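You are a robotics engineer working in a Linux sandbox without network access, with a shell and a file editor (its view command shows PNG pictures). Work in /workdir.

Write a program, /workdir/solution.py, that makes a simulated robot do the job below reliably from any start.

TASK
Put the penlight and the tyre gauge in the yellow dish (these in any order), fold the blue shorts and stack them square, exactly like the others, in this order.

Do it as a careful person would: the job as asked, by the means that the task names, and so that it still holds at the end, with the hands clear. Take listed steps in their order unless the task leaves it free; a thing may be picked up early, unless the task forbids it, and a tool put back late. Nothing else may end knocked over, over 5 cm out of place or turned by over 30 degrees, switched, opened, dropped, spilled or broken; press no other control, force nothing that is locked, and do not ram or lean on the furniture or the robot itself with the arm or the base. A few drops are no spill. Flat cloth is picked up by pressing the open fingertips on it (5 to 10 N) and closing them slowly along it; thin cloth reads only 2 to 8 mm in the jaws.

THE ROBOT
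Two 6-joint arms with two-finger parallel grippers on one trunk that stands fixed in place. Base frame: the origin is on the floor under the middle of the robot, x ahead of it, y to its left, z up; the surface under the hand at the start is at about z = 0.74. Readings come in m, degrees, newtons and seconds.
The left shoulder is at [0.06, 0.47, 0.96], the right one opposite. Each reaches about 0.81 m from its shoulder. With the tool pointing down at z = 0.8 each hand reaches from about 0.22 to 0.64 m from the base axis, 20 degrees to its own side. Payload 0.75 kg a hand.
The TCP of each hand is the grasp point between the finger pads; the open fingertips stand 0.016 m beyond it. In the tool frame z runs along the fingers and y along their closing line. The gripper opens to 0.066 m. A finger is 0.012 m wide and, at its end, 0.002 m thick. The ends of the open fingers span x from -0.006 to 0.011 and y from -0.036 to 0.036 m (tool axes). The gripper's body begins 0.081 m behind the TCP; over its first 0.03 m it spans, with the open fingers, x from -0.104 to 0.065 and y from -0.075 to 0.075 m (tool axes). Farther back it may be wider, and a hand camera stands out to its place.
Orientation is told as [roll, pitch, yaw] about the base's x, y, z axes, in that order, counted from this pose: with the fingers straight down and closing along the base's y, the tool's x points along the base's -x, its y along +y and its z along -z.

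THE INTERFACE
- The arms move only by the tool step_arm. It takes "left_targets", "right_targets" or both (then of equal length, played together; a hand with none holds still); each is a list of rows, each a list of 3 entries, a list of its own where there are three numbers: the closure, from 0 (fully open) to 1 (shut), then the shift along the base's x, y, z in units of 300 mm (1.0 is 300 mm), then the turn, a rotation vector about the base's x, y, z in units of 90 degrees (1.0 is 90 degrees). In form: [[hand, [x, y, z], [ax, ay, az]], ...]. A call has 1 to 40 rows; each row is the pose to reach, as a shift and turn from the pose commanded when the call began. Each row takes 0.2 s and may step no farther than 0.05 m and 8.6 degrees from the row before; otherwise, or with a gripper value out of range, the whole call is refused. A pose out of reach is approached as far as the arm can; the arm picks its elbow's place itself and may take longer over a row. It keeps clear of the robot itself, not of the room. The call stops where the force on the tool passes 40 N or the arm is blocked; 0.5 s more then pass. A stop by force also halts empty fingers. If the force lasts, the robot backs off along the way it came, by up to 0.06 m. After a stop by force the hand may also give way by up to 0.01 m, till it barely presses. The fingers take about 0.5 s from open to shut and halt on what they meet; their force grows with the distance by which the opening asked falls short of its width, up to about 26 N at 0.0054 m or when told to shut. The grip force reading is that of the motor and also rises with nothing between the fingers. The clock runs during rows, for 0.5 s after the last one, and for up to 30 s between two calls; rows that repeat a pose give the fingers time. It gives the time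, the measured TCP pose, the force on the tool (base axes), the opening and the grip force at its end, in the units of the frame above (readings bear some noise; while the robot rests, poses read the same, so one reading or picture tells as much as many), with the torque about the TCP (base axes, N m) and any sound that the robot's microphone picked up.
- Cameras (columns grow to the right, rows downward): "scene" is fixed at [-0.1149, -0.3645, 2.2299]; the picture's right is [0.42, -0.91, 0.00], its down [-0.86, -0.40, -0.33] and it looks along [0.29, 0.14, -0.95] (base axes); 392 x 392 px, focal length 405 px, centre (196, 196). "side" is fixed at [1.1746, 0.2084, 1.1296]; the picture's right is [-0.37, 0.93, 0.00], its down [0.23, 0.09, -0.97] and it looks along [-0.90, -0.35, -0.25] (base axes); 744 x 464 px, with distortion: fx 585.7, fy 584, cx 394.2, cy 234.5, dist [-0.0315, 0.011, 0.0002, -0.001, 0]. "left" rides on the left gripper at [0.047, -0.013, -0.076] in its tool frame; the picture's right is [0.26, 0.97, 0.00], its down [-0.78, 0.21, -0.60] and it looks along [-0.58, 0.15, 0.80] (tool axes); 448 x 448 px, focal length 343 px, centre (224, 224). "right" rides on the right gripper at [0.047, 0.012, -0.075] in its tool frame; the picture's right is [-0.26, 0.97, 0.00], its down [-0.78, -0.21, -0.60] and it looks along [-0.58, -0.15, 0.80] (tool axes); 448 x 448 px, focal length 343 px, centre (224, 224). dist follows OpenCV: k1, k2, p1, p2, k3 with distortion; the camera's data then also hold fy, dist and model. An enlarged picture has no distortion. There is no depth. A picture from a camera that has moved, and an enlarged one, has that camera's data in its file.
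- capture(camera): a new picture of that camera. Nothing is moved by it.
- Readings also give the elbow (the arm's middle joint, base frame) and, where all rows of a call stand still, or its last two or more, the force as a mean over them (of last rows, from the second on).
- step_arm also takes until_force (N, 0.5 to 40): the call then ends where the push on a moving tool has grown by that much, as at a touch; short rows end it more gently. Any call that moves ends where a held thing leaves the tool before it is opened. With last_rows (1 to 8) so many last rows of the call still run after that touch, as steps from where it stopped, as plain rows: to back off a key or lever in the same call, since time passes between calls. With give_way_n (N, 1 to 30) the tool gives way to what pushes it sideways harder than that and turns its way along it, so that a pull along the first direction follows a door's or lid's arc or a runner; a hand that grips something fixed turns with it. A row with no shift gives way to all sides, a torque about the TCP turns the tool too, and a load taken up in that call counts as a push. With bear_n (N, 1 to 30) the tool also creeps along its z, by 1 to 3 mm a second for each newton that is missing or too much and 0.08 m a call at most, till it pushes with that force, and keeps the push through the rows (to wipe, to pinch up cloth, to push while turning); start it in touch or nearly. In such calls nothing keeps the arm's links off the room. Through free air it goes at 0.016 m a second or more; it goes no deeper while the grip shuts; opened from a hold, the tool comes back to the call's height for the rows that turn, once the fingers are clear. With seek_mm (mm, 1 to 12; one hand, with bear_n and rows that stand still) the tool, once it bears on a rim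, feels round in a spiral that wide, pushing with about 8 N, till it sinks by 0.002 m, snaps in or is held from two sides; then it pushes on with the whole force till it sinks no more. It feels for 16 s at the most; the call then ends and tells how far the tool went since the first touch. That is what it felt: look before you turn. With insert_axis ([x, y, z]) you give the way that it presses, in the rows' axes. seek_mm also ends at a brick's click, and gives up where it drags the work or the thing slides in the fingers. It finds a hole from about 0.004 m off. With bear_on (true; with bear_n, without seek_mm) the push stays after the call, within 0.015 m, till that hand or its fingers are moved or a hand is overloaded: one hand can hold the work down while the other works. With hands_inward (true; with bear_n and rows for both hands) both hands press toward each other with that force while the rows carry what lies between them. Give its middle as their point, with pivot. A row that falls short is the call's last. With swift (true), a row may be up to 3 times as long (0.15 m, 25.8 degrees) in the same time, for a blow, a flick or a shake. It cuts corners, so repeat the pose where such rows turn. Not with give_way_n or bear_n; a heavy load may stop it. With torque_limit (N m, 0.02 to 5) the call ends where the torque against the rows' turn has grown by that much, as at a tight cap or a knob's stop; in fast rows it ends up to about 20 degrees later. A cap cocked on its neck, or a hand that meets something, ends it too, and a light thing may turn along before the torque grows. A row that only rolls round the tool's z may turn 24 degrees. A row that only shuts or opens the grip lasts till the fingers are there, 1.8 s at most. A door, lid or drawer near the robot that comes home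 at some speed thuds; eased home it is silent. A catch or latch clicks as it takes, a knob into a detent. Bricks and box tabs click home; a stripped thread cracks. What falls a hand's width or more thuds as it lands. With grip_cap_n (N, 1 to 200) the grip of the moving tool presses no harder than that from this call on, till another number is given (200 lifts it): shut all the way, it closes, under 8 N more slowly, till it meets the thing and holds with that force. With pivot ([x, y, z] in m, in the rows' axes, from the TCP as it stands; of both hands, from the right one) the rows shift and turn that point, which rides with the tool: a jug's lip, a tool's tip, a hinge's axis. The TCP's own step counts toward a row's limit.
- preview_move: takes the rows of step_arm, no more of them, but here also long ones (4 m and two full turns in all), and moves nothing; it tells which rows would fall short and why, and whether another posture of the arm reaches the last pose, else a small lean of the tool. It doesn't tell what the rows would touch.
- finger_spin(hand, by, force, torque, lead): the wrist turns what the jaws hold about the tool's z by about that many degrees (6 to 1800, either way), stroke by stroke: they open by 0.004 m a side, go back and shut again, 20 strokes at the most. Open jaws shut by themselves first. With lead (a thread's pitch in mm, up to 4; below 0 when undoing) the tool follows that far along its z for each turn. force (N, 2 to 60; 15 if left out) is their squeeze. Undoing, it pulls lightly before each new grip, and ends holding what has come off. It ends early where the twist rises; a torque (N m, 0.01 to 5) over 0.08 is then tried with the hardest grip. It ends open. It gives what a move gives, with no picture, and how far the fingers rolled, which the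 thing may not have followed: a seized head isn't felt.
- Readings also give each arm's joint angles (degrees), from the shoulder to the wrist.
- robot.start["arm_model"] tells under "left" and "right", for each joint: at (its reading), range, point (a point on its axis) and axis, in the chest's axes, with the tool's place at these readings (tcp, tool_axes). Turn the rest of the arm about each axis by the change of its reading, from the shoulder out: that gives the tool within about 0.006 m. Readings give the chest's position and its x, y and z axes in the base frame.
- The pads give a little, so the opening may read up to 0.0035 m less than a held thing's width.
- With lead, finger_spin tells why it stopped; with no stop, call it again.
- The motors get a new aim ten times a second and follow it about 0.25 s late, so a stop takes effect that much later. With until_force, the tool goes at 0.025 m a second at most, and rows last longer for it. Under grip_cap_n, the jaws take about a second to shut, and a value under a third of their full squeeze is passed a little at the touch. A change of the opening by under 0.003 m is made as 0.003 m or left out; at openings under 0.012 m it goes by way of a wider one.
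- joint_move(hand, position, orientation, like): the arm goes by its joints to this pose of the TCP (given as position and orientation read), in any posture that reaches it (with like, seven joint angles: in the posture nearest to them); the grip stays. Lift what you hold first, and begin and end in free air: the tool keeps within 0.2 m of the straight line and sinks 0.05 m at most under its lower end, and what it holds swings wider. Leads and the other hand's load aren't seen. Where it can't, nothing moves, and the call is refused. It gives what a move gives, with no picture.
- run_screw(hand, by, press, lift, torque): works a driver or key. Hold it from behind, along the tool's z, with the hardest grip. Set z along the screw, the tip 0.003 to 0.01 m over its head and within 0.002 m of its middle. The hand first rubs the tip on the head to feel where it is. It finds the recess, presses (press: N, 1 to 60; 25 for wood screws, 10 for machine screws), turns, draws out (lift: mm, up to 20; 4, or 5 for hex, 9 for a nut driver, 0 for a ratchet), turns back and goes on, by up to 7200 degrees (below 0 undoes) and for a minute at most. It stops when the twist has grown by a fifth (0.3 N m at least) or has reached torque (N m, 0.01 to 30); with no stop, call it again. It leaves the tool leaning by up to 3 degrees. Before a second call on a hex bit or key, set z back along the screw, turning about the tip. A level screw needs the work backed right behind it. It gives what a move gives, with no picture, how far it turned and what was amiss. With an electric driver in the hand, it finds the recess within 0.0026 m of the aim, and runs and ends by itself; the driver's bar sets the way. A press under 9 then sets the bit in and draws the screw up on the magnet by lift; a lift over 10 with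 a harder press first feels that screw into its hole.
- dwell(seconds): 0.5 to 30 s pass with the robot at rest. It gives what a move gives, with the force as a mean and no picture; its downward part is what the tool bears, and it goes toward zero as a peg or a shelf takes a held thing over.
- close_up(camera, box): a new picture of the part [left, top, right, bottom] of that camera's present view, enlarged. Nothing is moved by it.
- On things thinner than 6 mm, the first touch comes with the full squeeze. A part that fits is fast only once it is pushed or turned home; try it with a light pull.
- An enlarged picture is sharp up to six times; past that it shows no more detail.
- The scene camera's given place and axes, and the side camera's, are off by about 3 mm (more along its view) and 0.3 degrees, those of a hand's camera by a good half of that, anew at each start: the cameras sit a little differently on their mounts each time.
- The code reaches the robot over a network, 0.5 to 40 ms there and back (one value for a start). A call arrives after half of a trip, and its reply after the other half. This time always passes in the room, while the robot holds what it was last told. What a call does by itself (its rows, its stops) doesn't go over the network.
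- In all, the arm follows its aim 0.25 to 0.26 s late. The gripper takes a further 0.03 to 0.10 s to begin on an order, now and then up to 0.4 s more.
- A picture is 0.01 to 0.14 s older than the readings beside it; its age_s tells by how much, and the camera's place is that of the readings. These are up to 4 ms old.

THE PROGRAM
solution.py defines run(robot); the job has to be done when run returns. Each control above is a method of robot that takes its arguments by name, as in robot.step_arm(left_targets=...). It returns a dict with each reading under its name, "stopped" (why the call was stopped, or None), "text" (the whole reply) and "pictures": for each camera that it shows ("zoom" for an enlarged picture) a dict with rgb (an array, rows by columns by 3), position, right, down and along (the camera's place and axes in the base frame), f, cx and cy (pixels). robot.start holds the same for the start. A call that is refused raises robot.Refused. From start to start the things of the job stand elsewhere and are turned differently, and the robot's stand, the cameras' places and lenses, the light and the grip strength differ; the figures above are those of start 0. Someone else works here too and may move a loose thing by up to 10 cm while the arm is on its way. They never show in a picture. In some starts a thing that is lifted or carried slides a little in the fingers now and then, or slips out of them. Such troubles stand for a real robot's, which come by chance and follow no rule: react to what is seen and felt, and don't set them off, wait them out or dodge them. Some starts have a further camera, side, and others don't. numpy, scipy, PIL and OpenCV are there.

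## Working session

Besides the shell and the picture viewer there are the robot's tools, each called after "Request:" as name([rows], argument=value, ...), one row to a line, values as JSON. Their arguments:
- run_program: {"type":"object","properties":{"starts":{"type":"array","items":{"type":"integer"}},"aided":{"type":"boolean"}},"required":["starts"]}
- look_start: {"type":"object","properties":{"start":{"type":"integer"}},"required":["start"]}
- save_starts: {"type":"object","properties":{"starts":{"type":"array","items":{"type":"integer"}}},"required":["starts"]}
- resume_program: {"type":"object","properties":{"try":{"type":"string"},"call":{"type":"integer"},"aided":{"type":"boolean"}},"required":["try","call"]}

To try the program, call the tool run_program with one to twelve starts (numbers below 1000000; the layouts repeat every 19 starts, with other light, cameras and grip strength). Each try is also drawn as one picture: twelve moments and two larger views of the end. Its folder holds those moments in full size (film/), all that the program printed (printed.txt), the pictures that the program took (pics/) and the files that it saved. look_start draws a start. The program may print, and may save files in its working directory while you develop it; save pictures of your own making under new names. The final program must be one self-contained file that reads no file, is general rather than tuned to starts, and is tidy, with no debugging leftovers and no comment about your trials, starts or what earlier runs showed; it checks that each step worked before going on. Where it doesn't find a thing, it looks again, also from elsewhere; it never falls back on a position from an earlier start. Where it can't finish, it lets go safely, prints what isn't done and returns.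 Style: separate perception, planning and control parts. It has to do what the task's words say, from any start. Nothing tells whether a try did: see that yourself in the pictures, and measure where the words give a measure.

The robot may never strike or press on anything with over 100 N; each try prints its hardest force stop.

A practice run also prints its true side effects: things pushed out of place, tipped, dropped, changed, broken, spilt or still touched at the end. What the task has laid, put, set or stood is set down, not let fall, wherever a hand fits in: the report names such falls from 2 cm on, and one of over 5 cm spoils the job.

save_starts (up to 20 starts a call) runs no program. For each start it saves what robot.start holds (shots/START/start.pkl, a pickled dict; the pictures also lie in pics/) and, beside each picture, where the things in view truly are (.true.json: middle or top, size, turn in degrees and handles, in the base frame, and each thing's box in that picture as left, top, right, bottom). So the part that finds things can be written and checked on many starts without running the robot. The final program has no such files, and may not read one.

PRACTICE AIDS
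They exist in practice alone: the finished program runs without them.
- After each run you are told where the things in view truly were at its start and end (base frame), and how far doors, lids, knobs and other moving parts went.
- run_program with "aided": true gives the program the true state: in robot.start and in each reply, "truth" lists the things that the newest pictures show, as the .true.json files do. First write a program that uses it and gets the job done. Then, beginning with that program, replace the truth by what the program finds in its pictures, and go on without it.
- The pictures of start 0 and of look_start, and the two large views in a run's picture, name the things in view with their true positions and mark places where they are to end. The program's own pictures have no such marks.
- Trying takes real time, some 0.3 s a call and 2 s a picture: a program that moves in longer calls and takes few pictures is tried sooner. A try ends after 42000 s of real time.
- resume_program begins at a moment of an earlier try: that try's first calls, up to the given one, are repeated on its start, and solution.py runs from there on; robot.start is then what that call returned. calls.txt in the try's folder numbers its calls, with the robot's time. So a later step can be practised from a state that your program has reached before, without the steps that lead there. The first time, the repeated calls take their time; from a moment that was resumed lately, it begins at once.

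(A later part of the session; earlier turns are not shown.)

```bash
cd /workdir; cat src/a_geometry.py src/a_plans.py
```

```text
"""Puts the penlight and the tyre gauge in the dish, then folds the shorts onto their pile."""
import itertools
import re
from collections import namedtuple

import cv2
import numpy as np
from scipy import ndimage, optimize
from scipy.spatial.transform import Rotation

# ----------------------------------------------------------------------------
# Geometry
# ----------------------------------------------------------------------------

TABLE = 0.74
HANDS = ("left", "right")
SIDE = {"left": 1.0, "right": -1.0}
SHOULDER = {"left": np.array([0.06, 0.47, 0.96]), "right": np.array([0.06, -0.47, 0.96])}
UPPER_ARM, FOREARM, WRIST = 0.306, 0.300, 0.200
FINGERTIP = 0.016
FULL_OPENING = 0.066
DOWN = np.diag([-1.0, 1.0, -1.0])
UP = np.array([0.0, 0.0, 1.0])

# Folded shorts, from the corner where both folds meet; the waistband lies ahead and the legs' ends to the right.
FOLDED = np.array([(0, 0), (0.272, 0), (0.272, -0.19), (0.198, -0.21), (0.198, -0.30), (0.04, -0.285), (0, -0.267)])
PILE_MIDDLE = np.array([0.14, -0.142])
PILE_TOP = TABLE + 0.032
LENGTH = 0.455
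# Shorts halved lengthwise, from the waist end of the fold.
HALVED = np.array([(0, 0), (0.465, 0), (0.47, 0.275), (0.36, 0.28), (0.16, 0.245), (0.05, 0.19), (0, 0.185)])


class Setback(Exception):
    """A step could not be done as planned."""


def unit(vector):
    vector = np.asarray(vector, float)
    return vector / max(np.linalg.norm(vector), 1e-9)


def heading(vector):
    return float(np.degrees(np.arctan2(vector[1], vector[0])))


def direction(angle):
    return np.array([np.cos(np.radians(angle)), np.sin(np.radians(angle))])


def left_of(vector):
    return np.array([-vector[1], vector[0]])


def wrapped(angle, period=360.0):
    return (angle + period / 2) % period - period / 2


def distance(a, b):
    return float(np.linalg.norm(np.asarray(a)[:2] - np.asarray(b)[:2]))


def at(point, z):
    return np.array([point[0], point[1], z], float)


def bearing(hand, point):
    """Direction in which the arm points when it reaches for this point."""
    return heading(np.asarray(point)[:2] - SHOULDER[hand][:2])


class Frame(namedtuple("Frame", "origin angle")):
    """A place and heading on the table; local points are (ahead, to the left)."""

    def world(self, points):
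        ahead = direction(self.angle)
        return np.asarray(self.origin) + np.asarray(points, float) @ np.array([ahead, left_of(ahead)])

    def local(self, points):
        ahead = direction(self.angle)
        return (np.asarray(points, float)[..., :2] - self.origin) @ np.array([ahead, left_of(ahead)]).T


Box = namedtuple("Box", "frame length width")


def frame_between(points):
    """The frame midway between a left and a right point, headed across the line that joins them."""
    left, right = (points[hand][:2] for hand in HANDS)
    return Frame((left + right) / 2, heading(left - right) - 90)


def along_outline(corners, spacing=0.006):
    """Points at even spacing round a polygon."""
    return np.vstack([np.linspace(a, b, max(int(distance(a, b) / spacing), 1), endpoint=False)
                      for a, b in zip(corners, np.roll(corners, -1, axis=0))])


def rectangle(length, width):
    return np.array([(-1, -1), (1, -1), (1, 1), (-1, 1)]) * (length / 2, width / 2)


def tool_axes(yaw, tilt=0.0, towards=0.0):
    """Tool turned by yaw, whose fingers then lean by tilt towards a heading. Takes arrays."""
    yaw, tilt, towards = np.radians(np.broadcast_arrays(yaw, tilt, towards))
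    zero = np.zeros_like(yaw, float)
    lean = Rotation.from_rotvec(np.stack([tilt * np.sin(towards), -tilt * np.cos(towards), zero], -1))
    turn = Rotation.from_rotvec(np.stack([zero, zero, yaw], -1))
    return (lean * turn).as_matrix() @ DOWN


def yaw_of(axes):
    """The tool's turn about the vertical, apart from its lean."""
    _, _, z, w = Rotation.from_matrix(axes @ DOWN).as_quat()
    return wrapped(2 * np.degrees(np.arctan2(z, w)))


def tilt_of(axes):
    """How far the tool leans about its closing line."""
    return -np.degrees(np.arcsin(axes[2, 0]))


def hinge_of(axes):
    """The level direction across the closing line."""
    hinge = np.cross(axes[..., 1], UP)
    return hinge / np.linalg.norm(hinge, axis=-1, keepdims=True)


def rolled_about_tips(position, axes, angle):
    """The tool's pose after one fingertip has been raised and the other lowered."""
    rolled = Rotation.from_rotvec(np.radians(angle) * hinge_of(axes)).as_matrix() @ axes
    return position + FINGERTIP * (axes - rolled)[..., 2], rolled


def angle_between(axes, other):
    trace = np.sum(axes * other, axis=(-1, -2))
    return np.degrees(np.arccos(np.clip((trace - 1) / 2, -1, 1)))


# ----------------------------------------------------------------------------
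# Planning: poses that the arms can take
# ----------------------------------------------------------------------------

Goal = namedtuple("Goal", "position axes closure", defaults=(None, None, None))
Posture = namedtuple("Posture", "slack roll elbow wrist")

# Balls (x, y, z, radius in the tool frame) that enclose a gripper.
GRIPPER_BALLS = np.array([
    [0, 0, -0.01, 0.030], [0, 0, -0.05, 0.040], [0, 0.05, -0.095, 0.035], [0, -0.05, -0.095, 0.035],
    [0.04, 0, -0.095, 0.030], [-0.08, 0, -0.11, 0.040], [0, 0, -0.14, 0.050], [0, 0, -0.20, 0.050]])
BODY_CORNERS = np.array([(x, y, -0.081) for x, y in ((-0.104, 0.03), (-0.104, -0.03), (0.065, 0), (0, 0.075), (0, -0.075))])
PLATFORM_EDGE = 0.185


def posture(hand, position, axes):
    """The arm's elbow and wrist at a tool pose, and how many degrees are left to its nearest limit."""
    wrist = np.asarray(position) - WRIST * axes[..., 2]
    offset = wrist - SHOULDER[hand]
    out, up = np.hypot(offset[..., 0], offset[..., 1]), offset[..., 2]
    stretch = np.hypot(out, up)
    cosine = (UPPER_ARM ** 2 + stretch ** 2 - FOREARM ** 2) / (2 * UPPER_ARM * stretch)
    upper = np.arctan2(out, up) - np.arccos(np.clip(cosine, -1, 1))
    fore = np.arctan2(out - UPPER_ARM * np.sin(upper), up - UPPER_ARM * np.cos(upper))
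    radial = offset * [1, 1, 0] / out[..., None]
    across = np.cross(UP, radial)
    along = radial * np.sin(fore)[..., None] + UP * np.cos(fore)[..., None]
    local = np.stack([np.cross(across, along), across, along], -2) @ axes
    bend = np.degrees(np.arccos(np.clip(local[..., 2, 2], -1, 1)))
    twist = np.degrees(np.arctan2(local[..., 1, 2], local[..., 0, 2]))
    roll = np.degrees(np.arctan2(local[..., 2, 1], -local[..., 2, 0]))
    shoulder = np.degrees(upper) - 11.3
    slack = np.min([(0.603 - stretch) / 0.002, 70 - shoulder, 175 - np.degrees(fore) + shoulder,
                    126 - bend, bend - 12, 110 - np.abs(twist), 168 - np.abs(roll)], axis=0)
    elbow = SHOULDER[hand] + UPPER_ARM * (radial * np.sin(upper)[..., None] + UP * np.cos(upper)[..., None])
    return Posture(slack, roll, elbow, wrist)


def arm_balls(hand, position, axes):
    _, _, elbow, wrist = posture(hand, position, axes)
    centres = [position + axes @ ball[:3] for ball in GRIPPER_BALLS]
    centres += [wrist + share * (elbow - wrist) for share in (0.2, 0.4, 0.6, 0.8)]
    return np.stack(centres, -2), np.append(GRIPPER_BALLS[:, 3], [0.045] * 4)


def clearance(left_position, left_axes, right_position, right_axes):
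    """Free space between the arms, for each left orientation (rows) and each right one (columns)."""
    left, radii = arm_balls("left", left_position, left_axes)
    right, _ = arm_balls("right", right_position, right_axes)
    gaps = np.linalg.norm(left[:, None, :, None] - right[None, :, None, :], axis=-1)
    return (gaps - radii[:, None] - radii).min(axis=(2, 3))


SHARES = (0.2, 0.4, 0.6, 0.8)
LEANS = np.array([(0, 0)] + [(tilt, towards) for tilt in range(5, 100, 5) for towards in range(0, 360, 15)], float)


def blend(start, end, share):
    """The pose a share of the way between two others."""
    turn = Rotation.from_matrix(end.axes @ start.axes.T).as_rotvec()
    return Goal(start.position + share * (end.position - start.position),
                Rotation.from_rotvec(share * turn).as_matrix() @ start.axes)


def carry_options(hand, position, yaw, lean=(0.0, 0.0), before=None):
    """Orientations that reach a position in free air, with their costs."""
    turns = np.repeat([0.0, -15, 15, -35, 35], len(LEANS))
    leans = np.tile(LEANS, (5, 1))
    axes = tool_axes(yaw + turns, leans[:, 0], leans[:, 1])
    wanted = tool_axes(yaw, *lean)
    cost = angle_between(axes, wanted) + 0.5 * np.abs(turns)
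    slack = posture(hand, position, axes).slack
    cost += 2.0 * np.clip(7 - slack, 0, None)
    if before is not None:
        cost += 0.25 * angle_between(axes, before.axes)
        on_the_way = [posture(hand, *blend(before, Goal(position, axes), share)[:2]).slack for share in SHARES]
        cost += 1.5 * np.clip(4 - np.min(on_the_way, axis=0), 0, 20)
    usable = (slack > 1) & (lowest_body_height(position, axes) > TABLE + 0.012)
    return axes[usable], cost[usable]


def body_corners(position, axes):
    """Corners of the gripper's body where it begins, behind the fingers."""
    return np.asarray(position)[..., None, :] + BODY_CORNERS @ np.swapaxes(axes, -1, -2)


def lowest_body_height(position, axes):
    return body_corners(position, axes)[..., 2].min(axis=-1)


def pinch_options(hand, point, line, freedom, later_turn=0.0, tilt=0.0):
    """Orientations with level fingertips on a point, closing within freedom of a line, with their costs."""
    turns, flips, tilts = (grid.ravel() for grid in np.meshgrid(
        np.arange(-freedom, freedom + 1, 5.0), (0.0, 180.0), np.arange(-48, 49, 4.0)))
    yaws = line - 90 + turns + flips
    axes = tool_axes(yaws, tilts, yaws)
    tcp = np.asarray(point) - FINGERTIP * axes[..., 2]
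    slack = np.min([posture(hand, tcp + rise * UP, axes).slack for rise in (-0.035, 0.07)], axis=0)
    cost = np.abs(turns) + 0.5 * np.abs(tilts - tilt) + 0.05 * np.abs(wrapped(yaws - bearing(hand, point)))
    rolled = [posture(hand, *rolled_about_tips(tcp - 0.02 * UP, axes, angle)).slack for angle in (-6, 6)]
    cost += 1.5 * np.clip(8 - slack, 0, None) + np.clip(2 - np.min(rolled, axis=0), 0, None)
    room = body_corners(tcp, axes)[..., 0].min(axis=-1) - PLATFORM_EDGE
    cost += 600 * np.clip(0.008 - room, 0, None) + 100 * (room < 0)
    usable = (slack > 1) & (lowest_body_height(tcp, axes) > point[2] + 0.012)
    usable &= np.abs(posture(hand, tcp, axes).roll - later_turn) < 165
    return axes[usable], cost[usable]


def path_options(hand, points, way=None):
    """Orientations in which the fingertips can follow a path, with their costs; to push, they point the way."""
    leans = LEANS[LEANS[:, 0] <= 55]
    axes = tool_axes(np.mean([bearing(hand, point) for point in points]), leans[:, 0], leans[:, 1])
    tools = [point - FINGERTIP * axes[..., 2] for point in points]
    slack = np.min([posture(hand, tool + rise * UP, axes).slack for tool in tools for rise in (-0.02, 0.06)], axis=0)
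    room = np.min([body_corners(tool, axes)[..., 0].min(axis=-1) for tool in tools], axis=0) - PLATFORM_EDGE
    body = body_corners(tools[0], axes) - points[0]
    usable = (slack > 1) & (room > 0) & (body[..., 2].min(axis=-1) > 0.012)
    cost = leans[:, 0]
    if way is not None:
        lead = np.degrees(np.arctan2(axes[:, :2, 2] @ way, -axes[:, 2, 2]))
        usable &= (lead > 12) & (body[..., 2].min(axis=-1) > 0.03) & ((body[..., :2] @ way < 0) | (body[..., 2] > 0.075)).all(axis=-1)
        cost = 0.2 * cost + np.clip(30 - lead, 0, None)
    return axes[usable], (cost + 3 * np.clip(8 - slack, 0, None))[usable]


def choose_orientations(positions, options, gap=0.02):
    """The cheapest orientation for each hand, such that the arms keep apart."""
    for hand, (axes, _) in options.items():
        if not len(axes):
            raise Setback(f"the {hand} hand does not reach {np.round(positions[hand], 2)}")
    for stride in (1, 4, 16):
        best = {hand: np.argsort(cost)[:60 * stride:stride] for hand, (_, cost) in options.items()}
        left, right = (options[hand][0][best[hand]] for hand in HANDS)
        free = clearance(positions["left"], left, positions["right"], right)
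        cost = options["left"][1][best["left"]][:, None] + options["right"][1][best["right"]]
        cost = cost + 400 * np.clip(2 * gap - free, 0, None) + np.where(free > gap, 0, np.inf)
        if np.isfinite(cost.min()):
            row, column = np.unravel_index(np.argmin(cost), cost.shape)
            return {"left": left[row], "right": right[column]}
    raise Setback("the hands would meet")


def arc(hand, start, end, bulge=0.0):
    """Points on the way between two others, round the shoulder."""
    radii, bearings = ([measure(point) for point in (start, end)] for measure in (
        lambda point: distance(point, SHOULDER[hand]), lambda point: bearing(hand, point)))
    return [SHOULDER[hand][:2] + (np.interp(share, (0, 1), radii) + bulge * np.sin(np.pi * share))
            * direction(np.interp(share, (0, 1), bearings)) for share in SHARES]


def poses_along(hand, start, goal, points, height):
    """Poses that lead from one pose to another by way of points, at a height at least."""
    ends = (start, goal)
    bearings = [bearing(hand, pose.position) for pose in ends]
    rolls = [posture(hand, pose.position, pose.axes).roll for pose in ends]
    turn = wrapped(yaw_of(goal.axes) - yaw_of(start.axes))
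    turn += 360 * np.round((bearings[1] - bearings[0] - rolls[1] + rolls[0] - turn) / 360)
    poses = []
    for share, point in zip(SHARES, points):
        position = at(point, max(height, np.interp(share, (0, 1), [pose.position[2] for pose in ends])))
        fingers = (1 - share) * start.axes[:, 2] + share * goal.axes[:, 2]
        lean = (np.degrees(np.arctan2(np.linalg.norm(fingers[:2]), -fingers[2])), heading(fingers))
        axes, cost = carry_options(hand, position, yaw_of(start.axes) + share * turn, lean)
        if not len(axes):
            raise Setback(f"the {hand} hand finds no way to {np.round(goal.position, 2)}")
        poses.append(Goal(position, axes[np.argmin(cost)], goal.closure))
    return poses + [goal._replace(position=at(goal.position, max(goal.position[2], height - 0.05))), goal]


def free_ways(starts, goals):
    """Poses for each hand that has a goal, on a way that keeps clear of the other hand."""
    choices = []
    for height, bulge in ((0.16, 0.0), (0.17, -0.08), (0.10, 0.03), (0.08, 0.08)):
        ways = {hand: poses_along(hand, starts[hand], goal, arc(hand, starts[hand].position, goal.position, bulge),
                                  TABLE + height) for hand, goal in goals.items()}
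        waypoints = [dict(zip(ways, poses)) for poses in zip(*ways.values())]
        pairs = [[{**starts, **waypoint}[hand] for hand in HANDS] for waypoint in waypoints]
        choices.append((min(clearance(left.position, left.axes[None], right.position, right.axes[None]).item()
                            for left, right in pairs), waypoints))
        if choices[-1][0] > 0.02:
< truncated lines 320-338 >
...rn "right" if distance(thing.frame.origin, SHOULDER["right"]) < 0.595 else "left"


def relay_place(table, tray, neighbour):
    """A free place near the table's edge that both hands reach."""
    places = [np.array([max(table.near + x, 0.275), y]) for x in (0.06, 0.09, 0.12) for y in np.arange(-0.1, 0.06, 0.02)]

    def cost(place):
        crowding = 0.3 * (touches(tray, place, 0.06) + touches(neighbour, place, 0.06))
        return max(distance(place, SHOULDER["left"]), distance(place, SHOULDER["right"]) + 0.02) + crowding

    return Frame(min(places, key=cost), 90.0)


def raking(point):
    """The path that rakes a thing out from under the robot's platform."""
    return at(point - (0.03, 0), TABLE + 0.006), at((0.265, point[1]), TABLE + 0.006)


def way_past(tray, start, end):
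    """Points on the straight way between two others, drawn towards the robot where the tray stands in it."""
    points = [(start + share * (end - start))[:2] for share in SHARES]
    for point in points:
        while touches(tray, point, 0.05) and point[0] > 0.25:
            point[0] -= 0.01
    return points


def tray_aside(table, tray):
    """The nearest place for the tray that leaves room for the shorts and keeps them in the left hand's reach."""
    rim = Frame(np.zeros(2), tray.frame.angle).world(along_outline(rectangle(tray.length, tray.width), 0.02))
    steps = np.stack(np.meshgrid(np.arange(0, 0.36, 0.01), np.arange(0, 0.36, 0.01)), -1).reshape(-1, 2)
    places = tray.frame.origin + steps
    x, y = np.moveaxis(places[:, None] + rim, -1, 0)
    in_the_way = np.maximum(0.29 - y, np.minimum(0.43 - y, table.front + 0.33 - x)).max(axis=1)
    off_table = y.max(axis=1) - (table.left - 0.01)
    too_far = np.linalg.norm(places - SHOULDER["left"][:2], axis=1) - 0.725
    cost = np.linalg.norm(steps, axis=1) + np.clip([5 * in_the_way, 20 * off_table, 20 * too_far], 0, None).sum(axis=0)
    return Frame(places[np.argmin(cost)], tray.frame.angle)


def tray_hold(tray, goal):
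    """The place on a wall, and the heading across it, by which the tray slides to a goal with the least turning."""
    holds = [((-tray.length / 2, y), 0.0) for y in np.arange(-0.07, 0.071, 0.02)]
    holds += [((x, tray.width / 2), 90.0) for x in np.arange(-0.1, 0.101, 0.02)]
    across = left_of(unit(tray.frame.local(goal.origin)))

    def cost(hold):
        reach = max(distance(frame.world(hold[0]), SHOULDER["left"]) for frame in (tray.frame, goal))
        return abs(across @ hold[0]) + 0.2 * max(reach - 0.58, 0) + 5 * max(reach - 0.66, 0)

    return min(holds, key=cost)


def place_in_dish(dish, neighbour):
    """Where a thing goes in the dish's frame: beside its neighbour, if that lies there."""
    side = np.sign(dish.frame.local(neighbour.frame.origin)[1]) if lies_in(neighbour, dish) else 1.0
    return np.array([0.0, -0.017 * side])


# ----------------------------------------------------------------------------
# Planning: the cloth's way
# ----------------------------------------------------------------------------

FAR_REACH = 0.71
# How far to the left the shorts' centre line lies while they are spread out.
FOLDING_LINE = 0.085


def reaching_hand(point):
    return next((hand for hand in HANDS if distance(point, SHOULDER[hand]) < FAR_REACH), None)


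def leftmost_reach(x, reach=FAR_REACH):
    """How far to the left the right hand gets at this distance ahead."""
    return SHOULDER["right"][1] + np.sqrt(max(reach ** 2 - (x - SHOULDER["right"][0]) ** 2, 0))


def room_ahead(frame, half_span, reach):
    """How far ahead of a frame both hands get, side by side."""
    rooms = []
    for hand in HANDS:
        behind, aside = frame.local(SHOULDER[hand]) - (0, SIDE[hand] * half_span)
        rooms.append(behind + np.sqrt(max(reach ** 2 - aside ** 2, 0)))
    return min(rooms)


def reaching(hand, position, lean, twist=0.0):
    """A place for one hand, whose fingers lean the way the arm points."""
    return {hand: (position, bearing(hand, position) + twist, (lean, bearing(hand, position)))}


def two_handed(frame, half_span, stations, yaws, ground=TABLE):
    """Places for both hands, side by side, at stations (ahead, height) of a frame."""
    return [{hand: (at(frame.world((ahead, SIDE[hand] * half_span)), ground + height), yaws[hand] + frame.angle)
             for hand in HANDS} for ahead, height in stations]


def likeliest_waist_end(tips, hold, shortest):
    """Of the corners on the table, the sharpest one about a waistband's length from a hold, and that length."""
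    lengths = [np.linalg.norm(at(tip.point, TABLE + 0.01) - hold) for tip in tips]
    choices = [(tip, length) for tip, length in zip(tips, lengths) if shortest < length < 0.365
               and tip.point[0] > hold[0] + 0.04 and distance(tip.point, SHOULDER["right"]) < 0.72]
    return max(choices, key=lambda choice: choice[0].sharpness, default=(None, 0.0))


def outward_lay(hems, waist):
    """Stations that draw the hanging shorts away from the robot; what does not fit in between is laid in a pleat."""
    stations = [(hems, LENGTH + 0.07), (hems + 0.01, LENGTH - 0.01), (hems + 0.12, LENGTH - 0.055), (hems + 0.25, 0.30)]
    if waist - hems < LENGTH - 0.03:
        stations.append((waist - 0.22, 0.21))
    return stations + [(waist - 0.035, 0.055), (waist, 0.035)]


def cross_fold(widths):
    """How far from the waist the fold runs, and its slant, such that the legs' ends come out as wide as the pile's."""
    slant = np.clip(min((0.305 - width) / (2 * (along - 0.27)) for along, width in widths.items()), 0, 0.085)
    return 0.262 - 0.06 * slant, slant


def inward_lay(drop, start):
    """Stations that brush the edge of hanging cloth over the ground and then draw it down towards the robot."""
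    return [(start, drop + 0.07), (start - 0.015, drop + 0.015), (start - 0.09, drop - 0.03), (0.04, 0.06), (0.0, 0.03)]


def doubled_lay(start):
    """Like an inward lay, for shorts that hang from their cross fold: the shorter legs get a brushing of their own."""
    stations = inward_lay(0.265, start)
    touch = min(start - 0.115, 0.27)
    return stations[:3] + [(touch, 0.2), (touch - 0.085, 0.17)] + stations[3:]


# A doubled lay so short that little slides over the pile's far edge.
PILE_LAY = [(0.34, 0.33), (0.33, 0.265), (0.25, 0.245), (0.225, 0.195), (0.16, 0.168), (0.04, 0.06), (0.0, 0.03)]


# ----------------------------------------------------------------------------
# Planning: the pile's way
# ----------------------------------------------------------------------------

# The pile slides like a body of this radius of gyration when it is pressed on top, and when it is pushed by a side.
DRAG_GYRATION, PUSH_GYRATION = 0.13, 0.11


def pile_offset(frame, goal):
    """How far the pile's outline is from where it should be."""
    return np.linalg.norm(frame.world(FOLDED) - goal.world(FOLDED), axis=1).max()


def lies_near(frame, goal, gap, turn):
    return distance(frame.world(PILE_MIDDLE), goal.world(PILE_MIDDLE)) < gap and abs(frame.angle - goal.angle) < turn


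def pile_aside(table, pile, dish):
    """Where the pile leaves room for the shorts while they are spread out."""
    if pile.world(FOLDED)[:, 1].max() < FOLDING_LINE - 0.32:
        return pile
    behind_dish = dish.frame.origin[0] + dish.width / 2 + 0.035
    return Frame(np.array([max(pile.origin[0], behind_dish), max(FOLDING_LINE - 0.35, table.right + 0.30)]), 0.0)


def stacking_place(table, dish):
    """Where both hands reach over the pile, clear of the dish."""
    best, outline = np.array([max(table.near - 0.015, 0.26), -0.025, 12.0]), along_outline(FOLDED, 0.015)
    changes = sorted(np.ndindex(16, 5, 3), key=lambda change: np.dot(change, (1, 0.8, 1)))
    places = [Frame(np.array([x, y]), angle) for x, y, angle in best + np.array(changes) * (0.01, 0.01, 4)]
    return next((place for place in places if not any(touches(dish, point, 0.015) for point in place.world(outline))), places[0])


def waiting_place(table, stacking, half_span):
    """Where the hands set the folded shorts down while the pile is fetched."""
    return Frame(np.array([max(table.near + 0.05, 0.265), stacking.origin[1] + 0.335 - half_span]), stacking.angle - 7)


def pile_motions(angle, holds, paths, dish, gyration):
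    """While points of the pile follow paths: its last headings, how errors of heading grow, and how far it shoves the dish."""
    holds, paths = holds @ (1, 1j), paths @ (1, 1j)
    arms = holds - PILE_MIDDLE @ (1, 1j)
    angles, growth = [np.radians(angle) + np.zeros(len(holds))], 0.0
    for step in np.diff(paths).T:
        moment = step * np.conj(arms * np.exp(1j * angles[-1])) / (gyration ** 2 + np.abs(arms) ** 2)
        angles.append(angles[-1] + moment.imag)
        growth = growth - moment.real
    angles = np.stack(angles, axis=1)
    rim = dish.frame.world(along_outline(rectangle(dish.length, dish.width), 0.05)) @ (1, 1j)
    local = (rim - paths[..., None]) * np.exp(-1j * angles[..., None]) + holds[:, None, None]
    overlap = np.minimum(local.real + 0.02, 0.175 - np.abs(local.imag + 0.15)).max(axis=-1)
    return np.degrees(angles[:, -1]), np.exp(growth), overlap


def plan_drag(frame, goal, dish):
    """The path for a fingertip on the pile that brings it closest to a goal, past the dish."""
    spots = [(x, y) for x in np.arange(0.035, 0.24, 0.025) for y in -np.arange(0.035, 0.26, 0.025) if x < 0.17 or y > -0.16]
    bends = [(0.5, 0.0)] + [(share, bulge) for share in (0.15, 0.5, 0.85) for bulge in (0.04, 0.08, 0.14)]
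    holds = np.repeat(spots, len(bends), axis=0)
    shares, bulges = np.tile(bends, (len(spots), 1)).T[..., None]
    starts, ends = frame.world(holds), goal.world(holds)
    vias = starts + shares * (ends - starts) + bulges * (1, 0)
    paths = np.concatenate([np.linspace(starts, vias, 10, endpoint=False, axis=1), np.linspace(vias, ends, 11, axis=1)], axis=1)
    angles, growth, overlap = pile_motions(frame.angle, holds, paths, dish, DRAG_GYRATION)
    shove = (overlap.max(axis=1) - overlap[:, [0, -1]].max(axis=1).clip(0, 0.02)).clip(0)
    reach = np.linalg.norm(paths - SHOULDER["right"][:2], axis=-1).max(axis=1)
    cost = np.abs(angles - goal.angle) + 2 * growth + 30 * bulges[:, 0] + 1500 * shove
    cost += 30 * (reach - 0.58).clip(0) + 3000 * (reach - FAR_REACH).clip(0)
    best = np.argmin(cost)
    return [starts[best], vias[best], ends[best]]


# The rectangle that the folded shorts have to fill, in the pile's frame.
STACK = Box(Frame(np.array([0.136, -0.153]), 0.0), 0.278, 0.314)


Push = namedtuple("Push", "hand side hold start way length")
# Places on the pile's sides, each with the heading that leads into the pile.
PUSH_SPOTS = ([(x, 0, -90) for x in np.arange(0.03, 0.24, 0.025)] + [(0, -y, 0) for y in np.arange(0.045, 0.23, 0.025)]
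              + [(0.272, -y, 180) for y in (0.045, 0.095, 0.145)] + [(x, -0.29, 90) for x in (0.07, 0.1, 0.13, 0.16)])
PUSHES = np.array([(*spot, skew, length) for spot in PUSH_SPOTS for skew in (-15, 0, 15)
                   for length in (0.008, 0.018, 0.035, 0.06, 0.1, 0.15)])
PUSH_RUN_UP = 0.035
PUSH_HEIGHT = TABLE + 0.016


def wrist_reach(hand, points, headings):
    """How far from the shoulder the wrist has to be for pushes with the fingers pointing their way."""
    offsets = (points - SHOULDER[hand][:2]) @ (1, 1j)
    leans = headings + wrapped(np.angle(offsets, deg=True) - headings).clip(-65, 65)
    return np.abs(offsets - 0.135 * np.exp(1j * np.radians(leans)))


def turned(points, angles):
    products = points @ (1, 1j) * np.exp(1j * np.radians(angles))
    return np.stack([products.real, products.imag], axis=-1)


def pile_misses(origins, angles, goal):
    """How badly poses of the pile miss a goal; what lies beyond it is hard to draw back."""
    offsets = origins + turned(PILE_MIDDLE, angles) - goal.world(PILE_MIDDLE)
    gaps = np.linalg.norm(offsets, axis=-1)
    return gaps + 3 * (gaps - 0.015).clip(0, 0.04) + offsets[..., 0].clip(0) + 0.002 * np.abs(angles - goal.angle)


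def first_push(frame, goal, dish, barred, depth=8, breadth=80):
    """Searches for a series of pushes that takes the pile to a goal past the dish, and gives the first one's number or -1."""
    origins, angles, costs, firsts = frame.origin[None], np.array([frame.angle]), np.zeros(1), None
    ranking = [(pile_misses(*frame, goal) - 0.003, -1)]
    for _ in range(depth):
        states, moves = (grid.ravel() for grid in np.indices((len(angles), len(PUSHES))))
        holds, (sides, skews, lengths) = PUSHES[moves, :2], PUSHES[moves, 2:].T
        headings = angles[states] + sides + skews
        starts, ways = origins[states] + turned(holds, angles[states]), direction(headings).T
        run_ups, ends = starts - PUSH_RUN_UP * ways, starts + lengths[:, None] * ways
        reach = np.min([np.maximum(wrist_reach(hand, run_ups, headings), wrist_reach(hand, ends, headings)) for hand in HANDS], axis=0)
        angles, _, overlap = pile_motions(angles[states], holds, np.linspace(starts, ends, 5, axis=1), dish, PUSH_GYRATION)
        origins, firsts = ends - turned(holds, angles), moves if firsts is None else firsts[states]
        misses = pile_misses(origins, angles, goal)
        costs = costs[states] + 0.003 + 0.03 * misses + 0.00005 * np.abs(skews) + 0.3 * (reach - 0.57).clip(0)
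        costs += 3 * (overlap[:, 1:].max(axis=1) + 0.12 * lengths - overlap[:, 0].clip(0.016)).clip(0)
        blocked = (np.abs(dish.frame.local(run_ups)) < np.array([dish.length, dish.width]) / 2 + 0.025).all(axis=1)
        blocked |= (reach > 0.585) | (run_ups[:, 0] - 0.03 * ways[:, 0] < PLATFORM_EDGE + 0.06)
        blocked |= origins[:, 0] < min(frame.origin[0], 0.26) - 0.02
        costs += 10 * (blocked | np.isin(firsts, barred))
        order = np.argsort(costs + misses)
        ranking.append(((costs + misses)[order[0]], firsts[order[0]]))
        cells = np.rint(np.column_stack([origins[order] / 0.035, angles[order] / 10])) @ (1, 1e3, 1e6)
        kept = order[np.sort(np.unique(cells, return_index=True)[1])[:breadth]]
        origins, angles, costs, firsts = origins[kept], angles[kept], costs[kept], firsts[kept]
    return min(ranking)[1]


def plan_push(frame, goal, dish):
    """The next push towards a goal that a hand can make, or None if there is none or no need of one."""
    if lies_near(frame, goal, 0.02, 11):
        return None
    barred = []
    for _ in range(25):
        barred.append(first_push(frame, goal, dish, barred))
        if barred[-1] < 0:
            break
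        x, y, side, skew, length = PUSHES[barred[-1]]
        start, way = frame.world((x, y)), direction(frame.angle + side + skew)
        path = [at(start + step * way, PUSH_HEIGHT) for step in (-PUSH_RUN_UP, length)]
        costs = {hand: path_options(hand, path, way)[1].min(initial=np.inf) for hand in HANDS}
        hand = min(costs, key=costs.get)
        if np.isfinite(costs[hand]):
            return Push(hand, side, np.array([x, y]), start, way, length)
    return None
```

```bash
cd /workdir; cat src/b_perception.py src/b_qcloth.py
```

```text
# ----------------------------------------------------------------------------
# Perception
# ----------------------------------------------------------------------------

Table = namedtuple("Table", "near left right front")
Look = namedtuple("Look", "colour height length width")

LOOKS = {
    "penlight": Look("red", 0.018, 0.066, 0.024),
    "tyre gauge": Look("green", 0.016, 0.069, 0.024),
    "dish": Look("yellow", 0.025, 0.150, 0.104),
}
TRAY_HEIGHT = 0.045

COLOURS = {
    "blue": lambda red, green, blue: blue - red > 0.16 * (blue + 10),
    "red": lambda red, green, blue: red > 1.65 * np.maximum(green, blue) + 5,
    "green": lambda red, green, blue: green > 1.17 * np.maximum(red, blue) + 3,
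    "yellow": lambda red, green, blue: (blue < 0.66 * np.minimum(red, green)) & (green > 0.6 * red) & (red > 80),
}
# Corners of a wedge that encloses a finger, from its inner face in the tool frame.
FINGER = np.array([(x, y, z) for z, xs, ys in ((0.017, (-0.007, 0.012), (-0.001, 0.004)),
                                               (-0.055, (-0.028, 0.028), (-0.001, 0.028))) for x in xs for y in ys])
HELD_THING = np.array([(x, y, z) for x in (-0.05, 0.05) for y in (-0.015, 0.015) for z in (-0.006, 0.016)])


def project(picture, points):
    """Pixels (column, row) of points in the base frame, and their depths."""
    offset = np.asarray(points, float) - picture["position"]
    depth = offset @ picture["along"]
    scale = picture["f"] / np.maximum(depth, 1e-3)
    return np.stack([picture["cx"] + scale * (offset @ picture["right"]),
                     picture["cy"] + scale * (offset @ picture["down"])], -1), depth


def gripper_silhouette(picture, position, axes, opening, holding):
    """The pixels of a hand camera's picture that its own fingers cover, and the thing that they hold."""
    covered = np.zeros(picture["rgb"].shape[:2], np.uint8)
    for corners in [(FINGER + (0, opening / 2, 0)) * (1, side, 1) for side in (1, -1)] + [HELD_THING] * holding:
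        pixels, _ = project(picture, position + corners @ axes.T)
        cv2.fillConvexPoly(covered, cv2.convexHull(pixels.astype(np.int32)), 1)
    return covered


class TopView:
    """A picture laid out on a level plane; columns run along x and rows along y."""

    def __init__(self, picture, centre, half, z=TABLE, cell=0.002, covered=None):
        self.picture, self.cell, self.z = picture, cell, z
        self.eye = np.asarray(picture["position"])
        self.centre = np.asarray(centre, float)[:2]
        self.origin = self.centre - half
        steps = np.arange(int(2 * half / cell) + 1) * cell
        xs, ys = np.meshgrid(self.origin[0] + steps, self.origin[1] + steps)
        self.points = np.stack([xs, ys], -1)
        pixels, depth = project(picture, np.stack([xs, ys, np.full_like(xs, z)], -1))
        pixels = (pixels - 0.5).astype(np.float32)
        rows, columns = picture["rgb"].shape[:2]
        self.framed = (depth > 0.02) & (pixels >= 0).all(-1) & (pixels <= (columns - 1, rows - 1)).all(-1)
        self.seen = self.framed if covered is None else self.framed & (cv2.remap(covered, pixels, None, cv2.INTER_NEAREST) == 0)
        self.rgb = cv2.remap(picture["rgb"].astype(np.float32), pixels, None, cv2.INTER_LINEAR,
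                             borderMode=cv2.BORDER_REPLICATE)
        self.channels = np.moveaxis(cv2.GaussianBlur(self.rgb, (0, 0), 0.8), -1, 0)

    def world(self, pixels):
        return self.origin + np.asarray(pixels, float) * self.cell

    def pixels(self, points):
        return (np.asarray(points, float)[..., :2] - self.origin) / self.cell

    def sample(self, image, points):
        columns, rows = np.moveaxis(np.clip(np.rint(self.pixels(points)).astype(int), 0, len(image) - 1), -1, 0)
        return image[rows, columns]

    def coloured(self, colour):
        return COLOURS[colour](*self.channels) & self.seen

    def warmth(self):
        red, _, blue = self.channels
        return (red - blue) / (red + blue + 10)

    def within(self, point, radius):
        return np.linalg.norm(self.points - np.asarray(point)[:2], axis=-1) < radius

    def grown(self, mask, margin):
        """The mask, widened by a margin or narrowed by a negative one."""
        if margin < 0:
            return ndimage.distance_transform_edt(mask) * self.cell > -margin
        return ndimage.distance_transform_edt(~mask) * self.cell <= margin if mask.any() else mask

    def area(self, mask):
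        return mask.sum() * self.cell ** 2

    def beneath(self, depth):
        """Where the points at this depth under the plane appear."""
        return self.points + (self.eye[:2] - self.points) * depth / (self.eye[2] - self.z + depth)

    def behind(self, z):
        """What the view's points hide, or show, on the plane at another height."""
        return self.points + (self.points - self.eye[:2]) * (self.z - z) / (self.eye[2] - self.z)

    def top_face(self, mask, height):
        """The silhouette of an upright thing without the sides that the camera sees."""
        return mask & self.sample(mask | ~self.seen, self.beneath(height))

    def box(self, mask):
        """The smallest rectangle round a patch, headed along its length."""
        centre, sides, angle = cv2.minAreaRect(np.argwhere(mask)[:, ::-1].astype(np.float32))
        frame = Frame(self.world(centre), wrapped(angle + (90 if sides[1] > sides[0] else 0), 180))
        return Box(frame, (max(sides) + 1) * self.cell, (min(sides) + 1) * self.cell)


def largest_patch(mask):
    labels, count = ndimage.label(mask)
    return labels == 1 + np.argmax(np.bincount(labels.ravel())[1:]) if count else mask


def fit_outline(view, mask, corners, guesses, hidden=None):
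    """The frame in which an outline best matches a patch, and the mean distance between their edges."""
    clear = view.grown(view.seen if hidden is None else view.seen & ~hidden, -3 * view.cell)
    edge = (mask ^ ndimage.binary_erosion(mask)) & clear
    if not edge.any():
        return guesses[0], np.inf
    gaps = ndimage.distance_transform_edt(~edge) * view.cell * np.where(mask, -1, 1) - view.cell / 2
    outline = along_outline(corners)
    middle = outline.mean(axis=0)

    def misfit(pose, shown):
        points = Frame(pose[:2], pose[2] * 500).world(outline[shown] - middle)
        return ndimage.map_coordinates(gaps, view.pixels(points).T[::-1], order=1, mode="nearest")

    def refined(frame):
        for _ in range(3):
            shown = view.sample(clear, frame.world(outline))
            if shown.sum() < 10:
                return frame, np.inf
            guess = np.array([*frame.world(middle), frame.angle / 500])
            fit = optimize.least_squares(lambda pose: np.append(misfit(pose, shown), 0.3 * (pose - guess)), guess,
                                         loss="soft_l1", f_scale=0.003, x_scale=0.01, max_nfev=25)
            frame = Frame(Frame(fit.x[:2], fit.x[2] * 500).world(-middle), wrapped(fit.x[2] * 500))
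        return frame, float(np.abs(fit.fun).mean())

    return min(map(refined, guesses), key=lambda result: result[1])


def table_patch(view):
    """The table's top, with all that stands on it, and the warmth of its colour."""
    warmth, brightness = view.warmth(), view.channels[0]
    ahead = view.seen & view.within((0.55, 0.0), 0.35) & (warmth > 0.04)
    usual = np.median(warmth[ahead])
    bare = view.seen & (np.abs(warmth - usual) < 0.5 * usual) & (brightness > 0.6 * np.median(brightness[ahead]))
    bare = largest_patch(view.grown(bare, -0.015))
    hull = cv2.convexHull(np.argwhere(view.grown(bare, 0.015))[:, ::-1].astype(np.int32))
    return cv2.fillConvexPoly(np.zeros(bare.shape, np.uint8), hull, 1) > 0, usual


def find_thing(view, name, allowed=True):
    """The rectangle round a thing that is known by its colour, or None unless it shows as a whole."""
    look = LOOKS[name]
    mask = view.coloured(look.colour) & allowed
    mask = mask & largest_patch(view.grown(mask, 0.006))
    mask = view.top_face(ndimage.binary_fill_holes(mask), look.height if name == "dish" else 0.0)
    if mask.sum() < 3:
        return None
    box = view.box(mask)
    whole = 0.8 * look.length < box.length < 1.4 * look.length and look.width - 0.012 < box.width < look.width + 0.025
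    return box if whole else None


def refind_dish(view, dish):
    """The dish's frame from the hand that holds a thing over it, or None if it has gone."""
    hidden = view.coloured("red") | ndimage.binary_fill_holes(view.coloured("green"))
    shown = view.seen & ~view.grown(hidden, 0.002)
    yellow = COLOURS["yellow"](*view.channels) & view.framed
    evidence = np.where(yellow, 1.0, -1.0 * shown).astype(np.float32)
    pull = 0.002 * np.linalg.norm(view.points - dish.frame.origin, axis=-1) / view.cell ** 2
    scores = []
    for turn in np.arange(-15, 16, 3.0):
        local = Frame(view.centre, dish.frame.angle + turn).local(view.points)
        inside = (np.abs(local) < (dish.length / 2, dish.width / 2)).all(axis=-1).astype(np.float32)
        score = cv2.filter2D(evidence, -1, inside, borderType=cv2.BORDER_CONSTANT) - pull
        scores.append((score.max(), Frame(view.points.reshape(-1, 2)[np.argmax(score)], dish.frame.angle + turn)))
    score, frame = max(scores, key=lambda entry: entry[0])
    return frame if view.area(yellow) > 0.0006 and score > 0.5 * yellow.sum() - pull.max() / 2 else None


def find_tray(view, table_warmth, on_table, expected=None):
    """The rectangle of the tray's rim, or None."""
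    grey = view.seen & on_table & (view.warmth() < 0.6 * table_warmth)
    core = largest_patch(view.grown(ndimage.binary_fill_holes(view.grown(grey, 0.004)), -0.03))
    if not core.any():
        return None
    rim = view.top_face(view.grown(core, 0.026) | ~on_table, TRAY_HEIGHT) & view.grown(core, 0.03)
    box = view.box(rim)
    if expected:
        hidden = view.grown(~on_table, 0.01) | view.grown(view.coloured("blue"), 0.004)
        guesses = [expected.frame, Frame(box.frame.origin, expected.frame.angle)]
        box = expected._replace(frame=fit_outline(view, rim, rectangle(expected.length, expected.width), guesses, hidden)[0])
    return box if 0.15 < box.width < box.length < 0.4 else None


class Cameras:
    def __init__(self, robot, arms):
        self.robot, self.arms = robot, arms
        self.scene = self.picture("scene")

    def picture(self, camera):
        return self.robot.capture(camera=camera)["pictures"][camera]

    def overview(self):
        return TopView(self.picture("scene"), (0.6, 0.0), 1.1, TABLE + 0.01, 0.004)

    def top_view(self, centre, half, z=TABLE, cell=0.002):
        """The surroundings of a point, from an enlarged scene picture."""
        middle, depth = project(self.scene, at(centre, z))
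        size = np.array(self.scene["rgb"].shape[1::-1])
        reach = min(half * self.scene["f"] / depth, size.min() // 2)
        middle = np.clip(middle, reach, size - reach)
        box = [int(value) for value in (*(middle - reach), *(middle + reach))]
        return TopView(self.robot.close_up(camera="scene", box=box)["pictures"]["zoom"], centre, half, z, cell)

    def hand_view(self, hand, centre, half, z=TABLE, cell=0.001, holding=False):
        picture, arms = self.picture(hand), self.arms
        covered = gripper_silhouette(picture, arms.position(hand), arms.axes(hand), arms.opening(hand), holding)
        return TopView(picture, centre, half, z, cell, covered)


Tip = namedtuple("Tip", "point inward sharpness")


def cloth_tips(view, cloth, bare, radius=0.022):
    """Corners of the cloth's silhouette that stand out over bare ground."""
    size = int(radius / view.cell)
    disk = cv2.getStructuringElement(cv2.MORPH_ELLIPSE, (2 * size + 1,) * 2).astype(np.float32)
    cloth = view.grown(view.grown(cloth, -0.003), 0.003)
    share = cv2.filter2D((bare & ~cloth).astype(np.float32), -1, disk / disk.sum())
    share *= cloth & ~ndimage.binary_erosion(cloth)
    peaks = (share > 0.53) & (share < 0.8) & (share == ndimage.maximum_filter(share, 2 * size))
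    return [Tip(point, unit(view.points[cloth & view.within(point, radius)].mean(axis=0) - point), sharpness)
            for point, sharpness in zip(view.points[peaks], share[peaks])]


def tip_near(view, point, radius=0.03):
    """The cloth's corner close to where it is expected, or None."""
    cloth = view.coloured("blue")
    tips = cloth_tips(view, cloth, view.seen, 0.016)
    tips = [tip for tip in tips if distance(tip.point, point) < radius]
    return max(tips, key=lambda tip: tip.sharpness - 4 * distance(tip.point, point), default=None)


def run_end(view, mask, start, way, longest):
    """How far a patch goes on from a point in it."""
    steps = np.arange(0, longest, view.cell)
    inside = view.sample(mask, start + steps[:, None] * way)
    return longest if inside.all() else steps[np.argmin(inside)]


def inner_hem_corners(view, cloth, guess):
    """The corners of the left and right leg beside the gap between them, or None."""
    brightness = view.channels[2]
    size = int(0.014 / view.cell) | 1
    cloth = cloth & (brightness > 0.68 * ndimage.grey_closing(brightness, (size, size)))
    cloth = view.grown(view.grown(cloth, -0.003), 0.003)
    local = guess.local(view.points)
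    across = cv2.morphologyEx(cloth.astype(np.uint8), cv2.MORPH_CLOSE, np.ones((int(0.08 / view.cell) | 1, 1), np.uint8),
                              borderType=cv2.BORDER_CONSTANT, borderValue=0) > 0
    gap = across & ~cloth & view.seen & (np.abs(local) < (0.14, 0.1)).all(axis=-1)
    labels, count = ndimage.label(ndimage.binary_dilation(gap))
    patches = [gap & (labels == label) for label in range(1, count + 1)]
    gap = max(patches, key=lambda patch: np.ptp(local[patch][:, 0]), default=None)
    if gap is None or np.ptp(local[gap][:, 0]) < 0.015:
        return None
    points = local[gap]
    end = points[:, 0].max()
    mouth = points[np.abs(points[:, 0] - max(end - 0.018, points[:, 0].min())) < 0.004]
    corners = []
    for side, edge in ((1, mouth[:, 1].max()), (-1, mouth[:, 1].min())):
        start = guess.world((mouth[0, 0], edge + side * 0.013))
        corners.append(guess.world((mouth[0, 0] + run_end(view, cloth, start, direction(guess.angle), 0.06), edge)))
    return np.array(corners)


def edge_point(view, mask, frame, start, angle, longest=0.3):
    """Where a patch ends on the way from a point of a frame along one of its headings."""
    start, way = frame.world(start), direction(frame.angle + angle)
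    return start + way * run_end(view, mask, start, way, longest)


def waistband_evidence(view, tip):
    """How clearly a row of stitches and, behind it, a dark seam run along an edge that starts at this corner."""
    cloth, shade = view.coloured("blue"), np.log(view.rgb[..., :2].sum(axis=-1) + 10)
    grid, best = np.stack(np.meshgrid(np.arange(0.01, 0.046, 0.002), np.arange(-0.008, 0.06, 0.001)), -1), 0.0
    for side, turn in itertools.product((1, -1), range(0, 100, 4)):
        points = Frame(tip.point, heading(tip.inward) - side * turn).world(grid * (1, side))
        inside = view.sample(cloth, points).mean(axis=1) > 0.5
        edge = np.argmax(inside)
        if 0 < edge < 17 and inside[edge:].all():
            profile = ndimage.gaussian_filter1d(view.sample(shade, points).mean(axis=1), 0.8)[edge:]
            light = profile - np.maximum(np.roll(profile, 4), np.roll(profile, -4))
            dark = np.minimum(np.roll(profile, 6), np.roll(profile, -6)) - profile
            best = max(best, *(min(dark[seam] / 3, light[seam - 25:seam - 17].max(), light[seam - 8:seam - 3].max() + 0.005)
                               for seam in range(28, 44)))
    return best


def fit_garment(view, mask, outline, angles, hidden=None):
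    """Fits an outline to a patch of cloth, trying it at several headings."""
    centre = view.points[mask].mean(axis=0)
    middle = along_outline(outline).mean(axis=0)
    return fit_outline(view, mask, outline, [Frame(Frame(centre, angle).world(-middle), angle) for angle in angles], hidden)


def measure_strip(view, cloth):
    """The frame of the halved shorts, from the waist end of their fold, and how well they match their outline."""
    frame, misfit = fit_garment(view, cloth, HALVED, (-90,))
    first, last = (edge_point(view, cloth, frame, (along, 0.12), -90) for along in (0.04, 0.23))
    frame = Frame(first, heading(last - first))
    waist = frame.local(edge_point(view, cloth, frame, (0.06, 0.09), 180))[0]
    return Frame(frame.world((waist, 0)), frame.angle), misfit


def strip_edge(view, cloth, strip, along, side):
    """How far from the strip's fold its outer edge (side 1) or its inner edge (side -1) lies."""
    return strip.local(edge_point(view, cloth, strip, (along, 0.13), 90 * side))[1]


def measure_pack(view, cloth, hidden, angle):
    """The rectangle round the twice folded shorts, and how well they match their outline."""
    frame, misfit = fit_garment(view, cloth, FOLDED, (angle,), hidden)
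    local = frame.local(view.points[view.grown(view.grown(cloth, -0.004), 0.004)])
    low, high = local.min(axis=0), local.max(axis=0)
    return Box(Frame(frame.world((low + high) / 2), frame.angle), *(high - low)), misfit


def measure_stack(view):
    """The rectangle round the pile and all that lies on it."""
    cloth = view.grown(largest_patch(view.grown(view.coloured("blue"), -0.004)), 0.004)
    return view.box(view.top_face(cloth, PILE_TOP - TABLE - 0.01))
```

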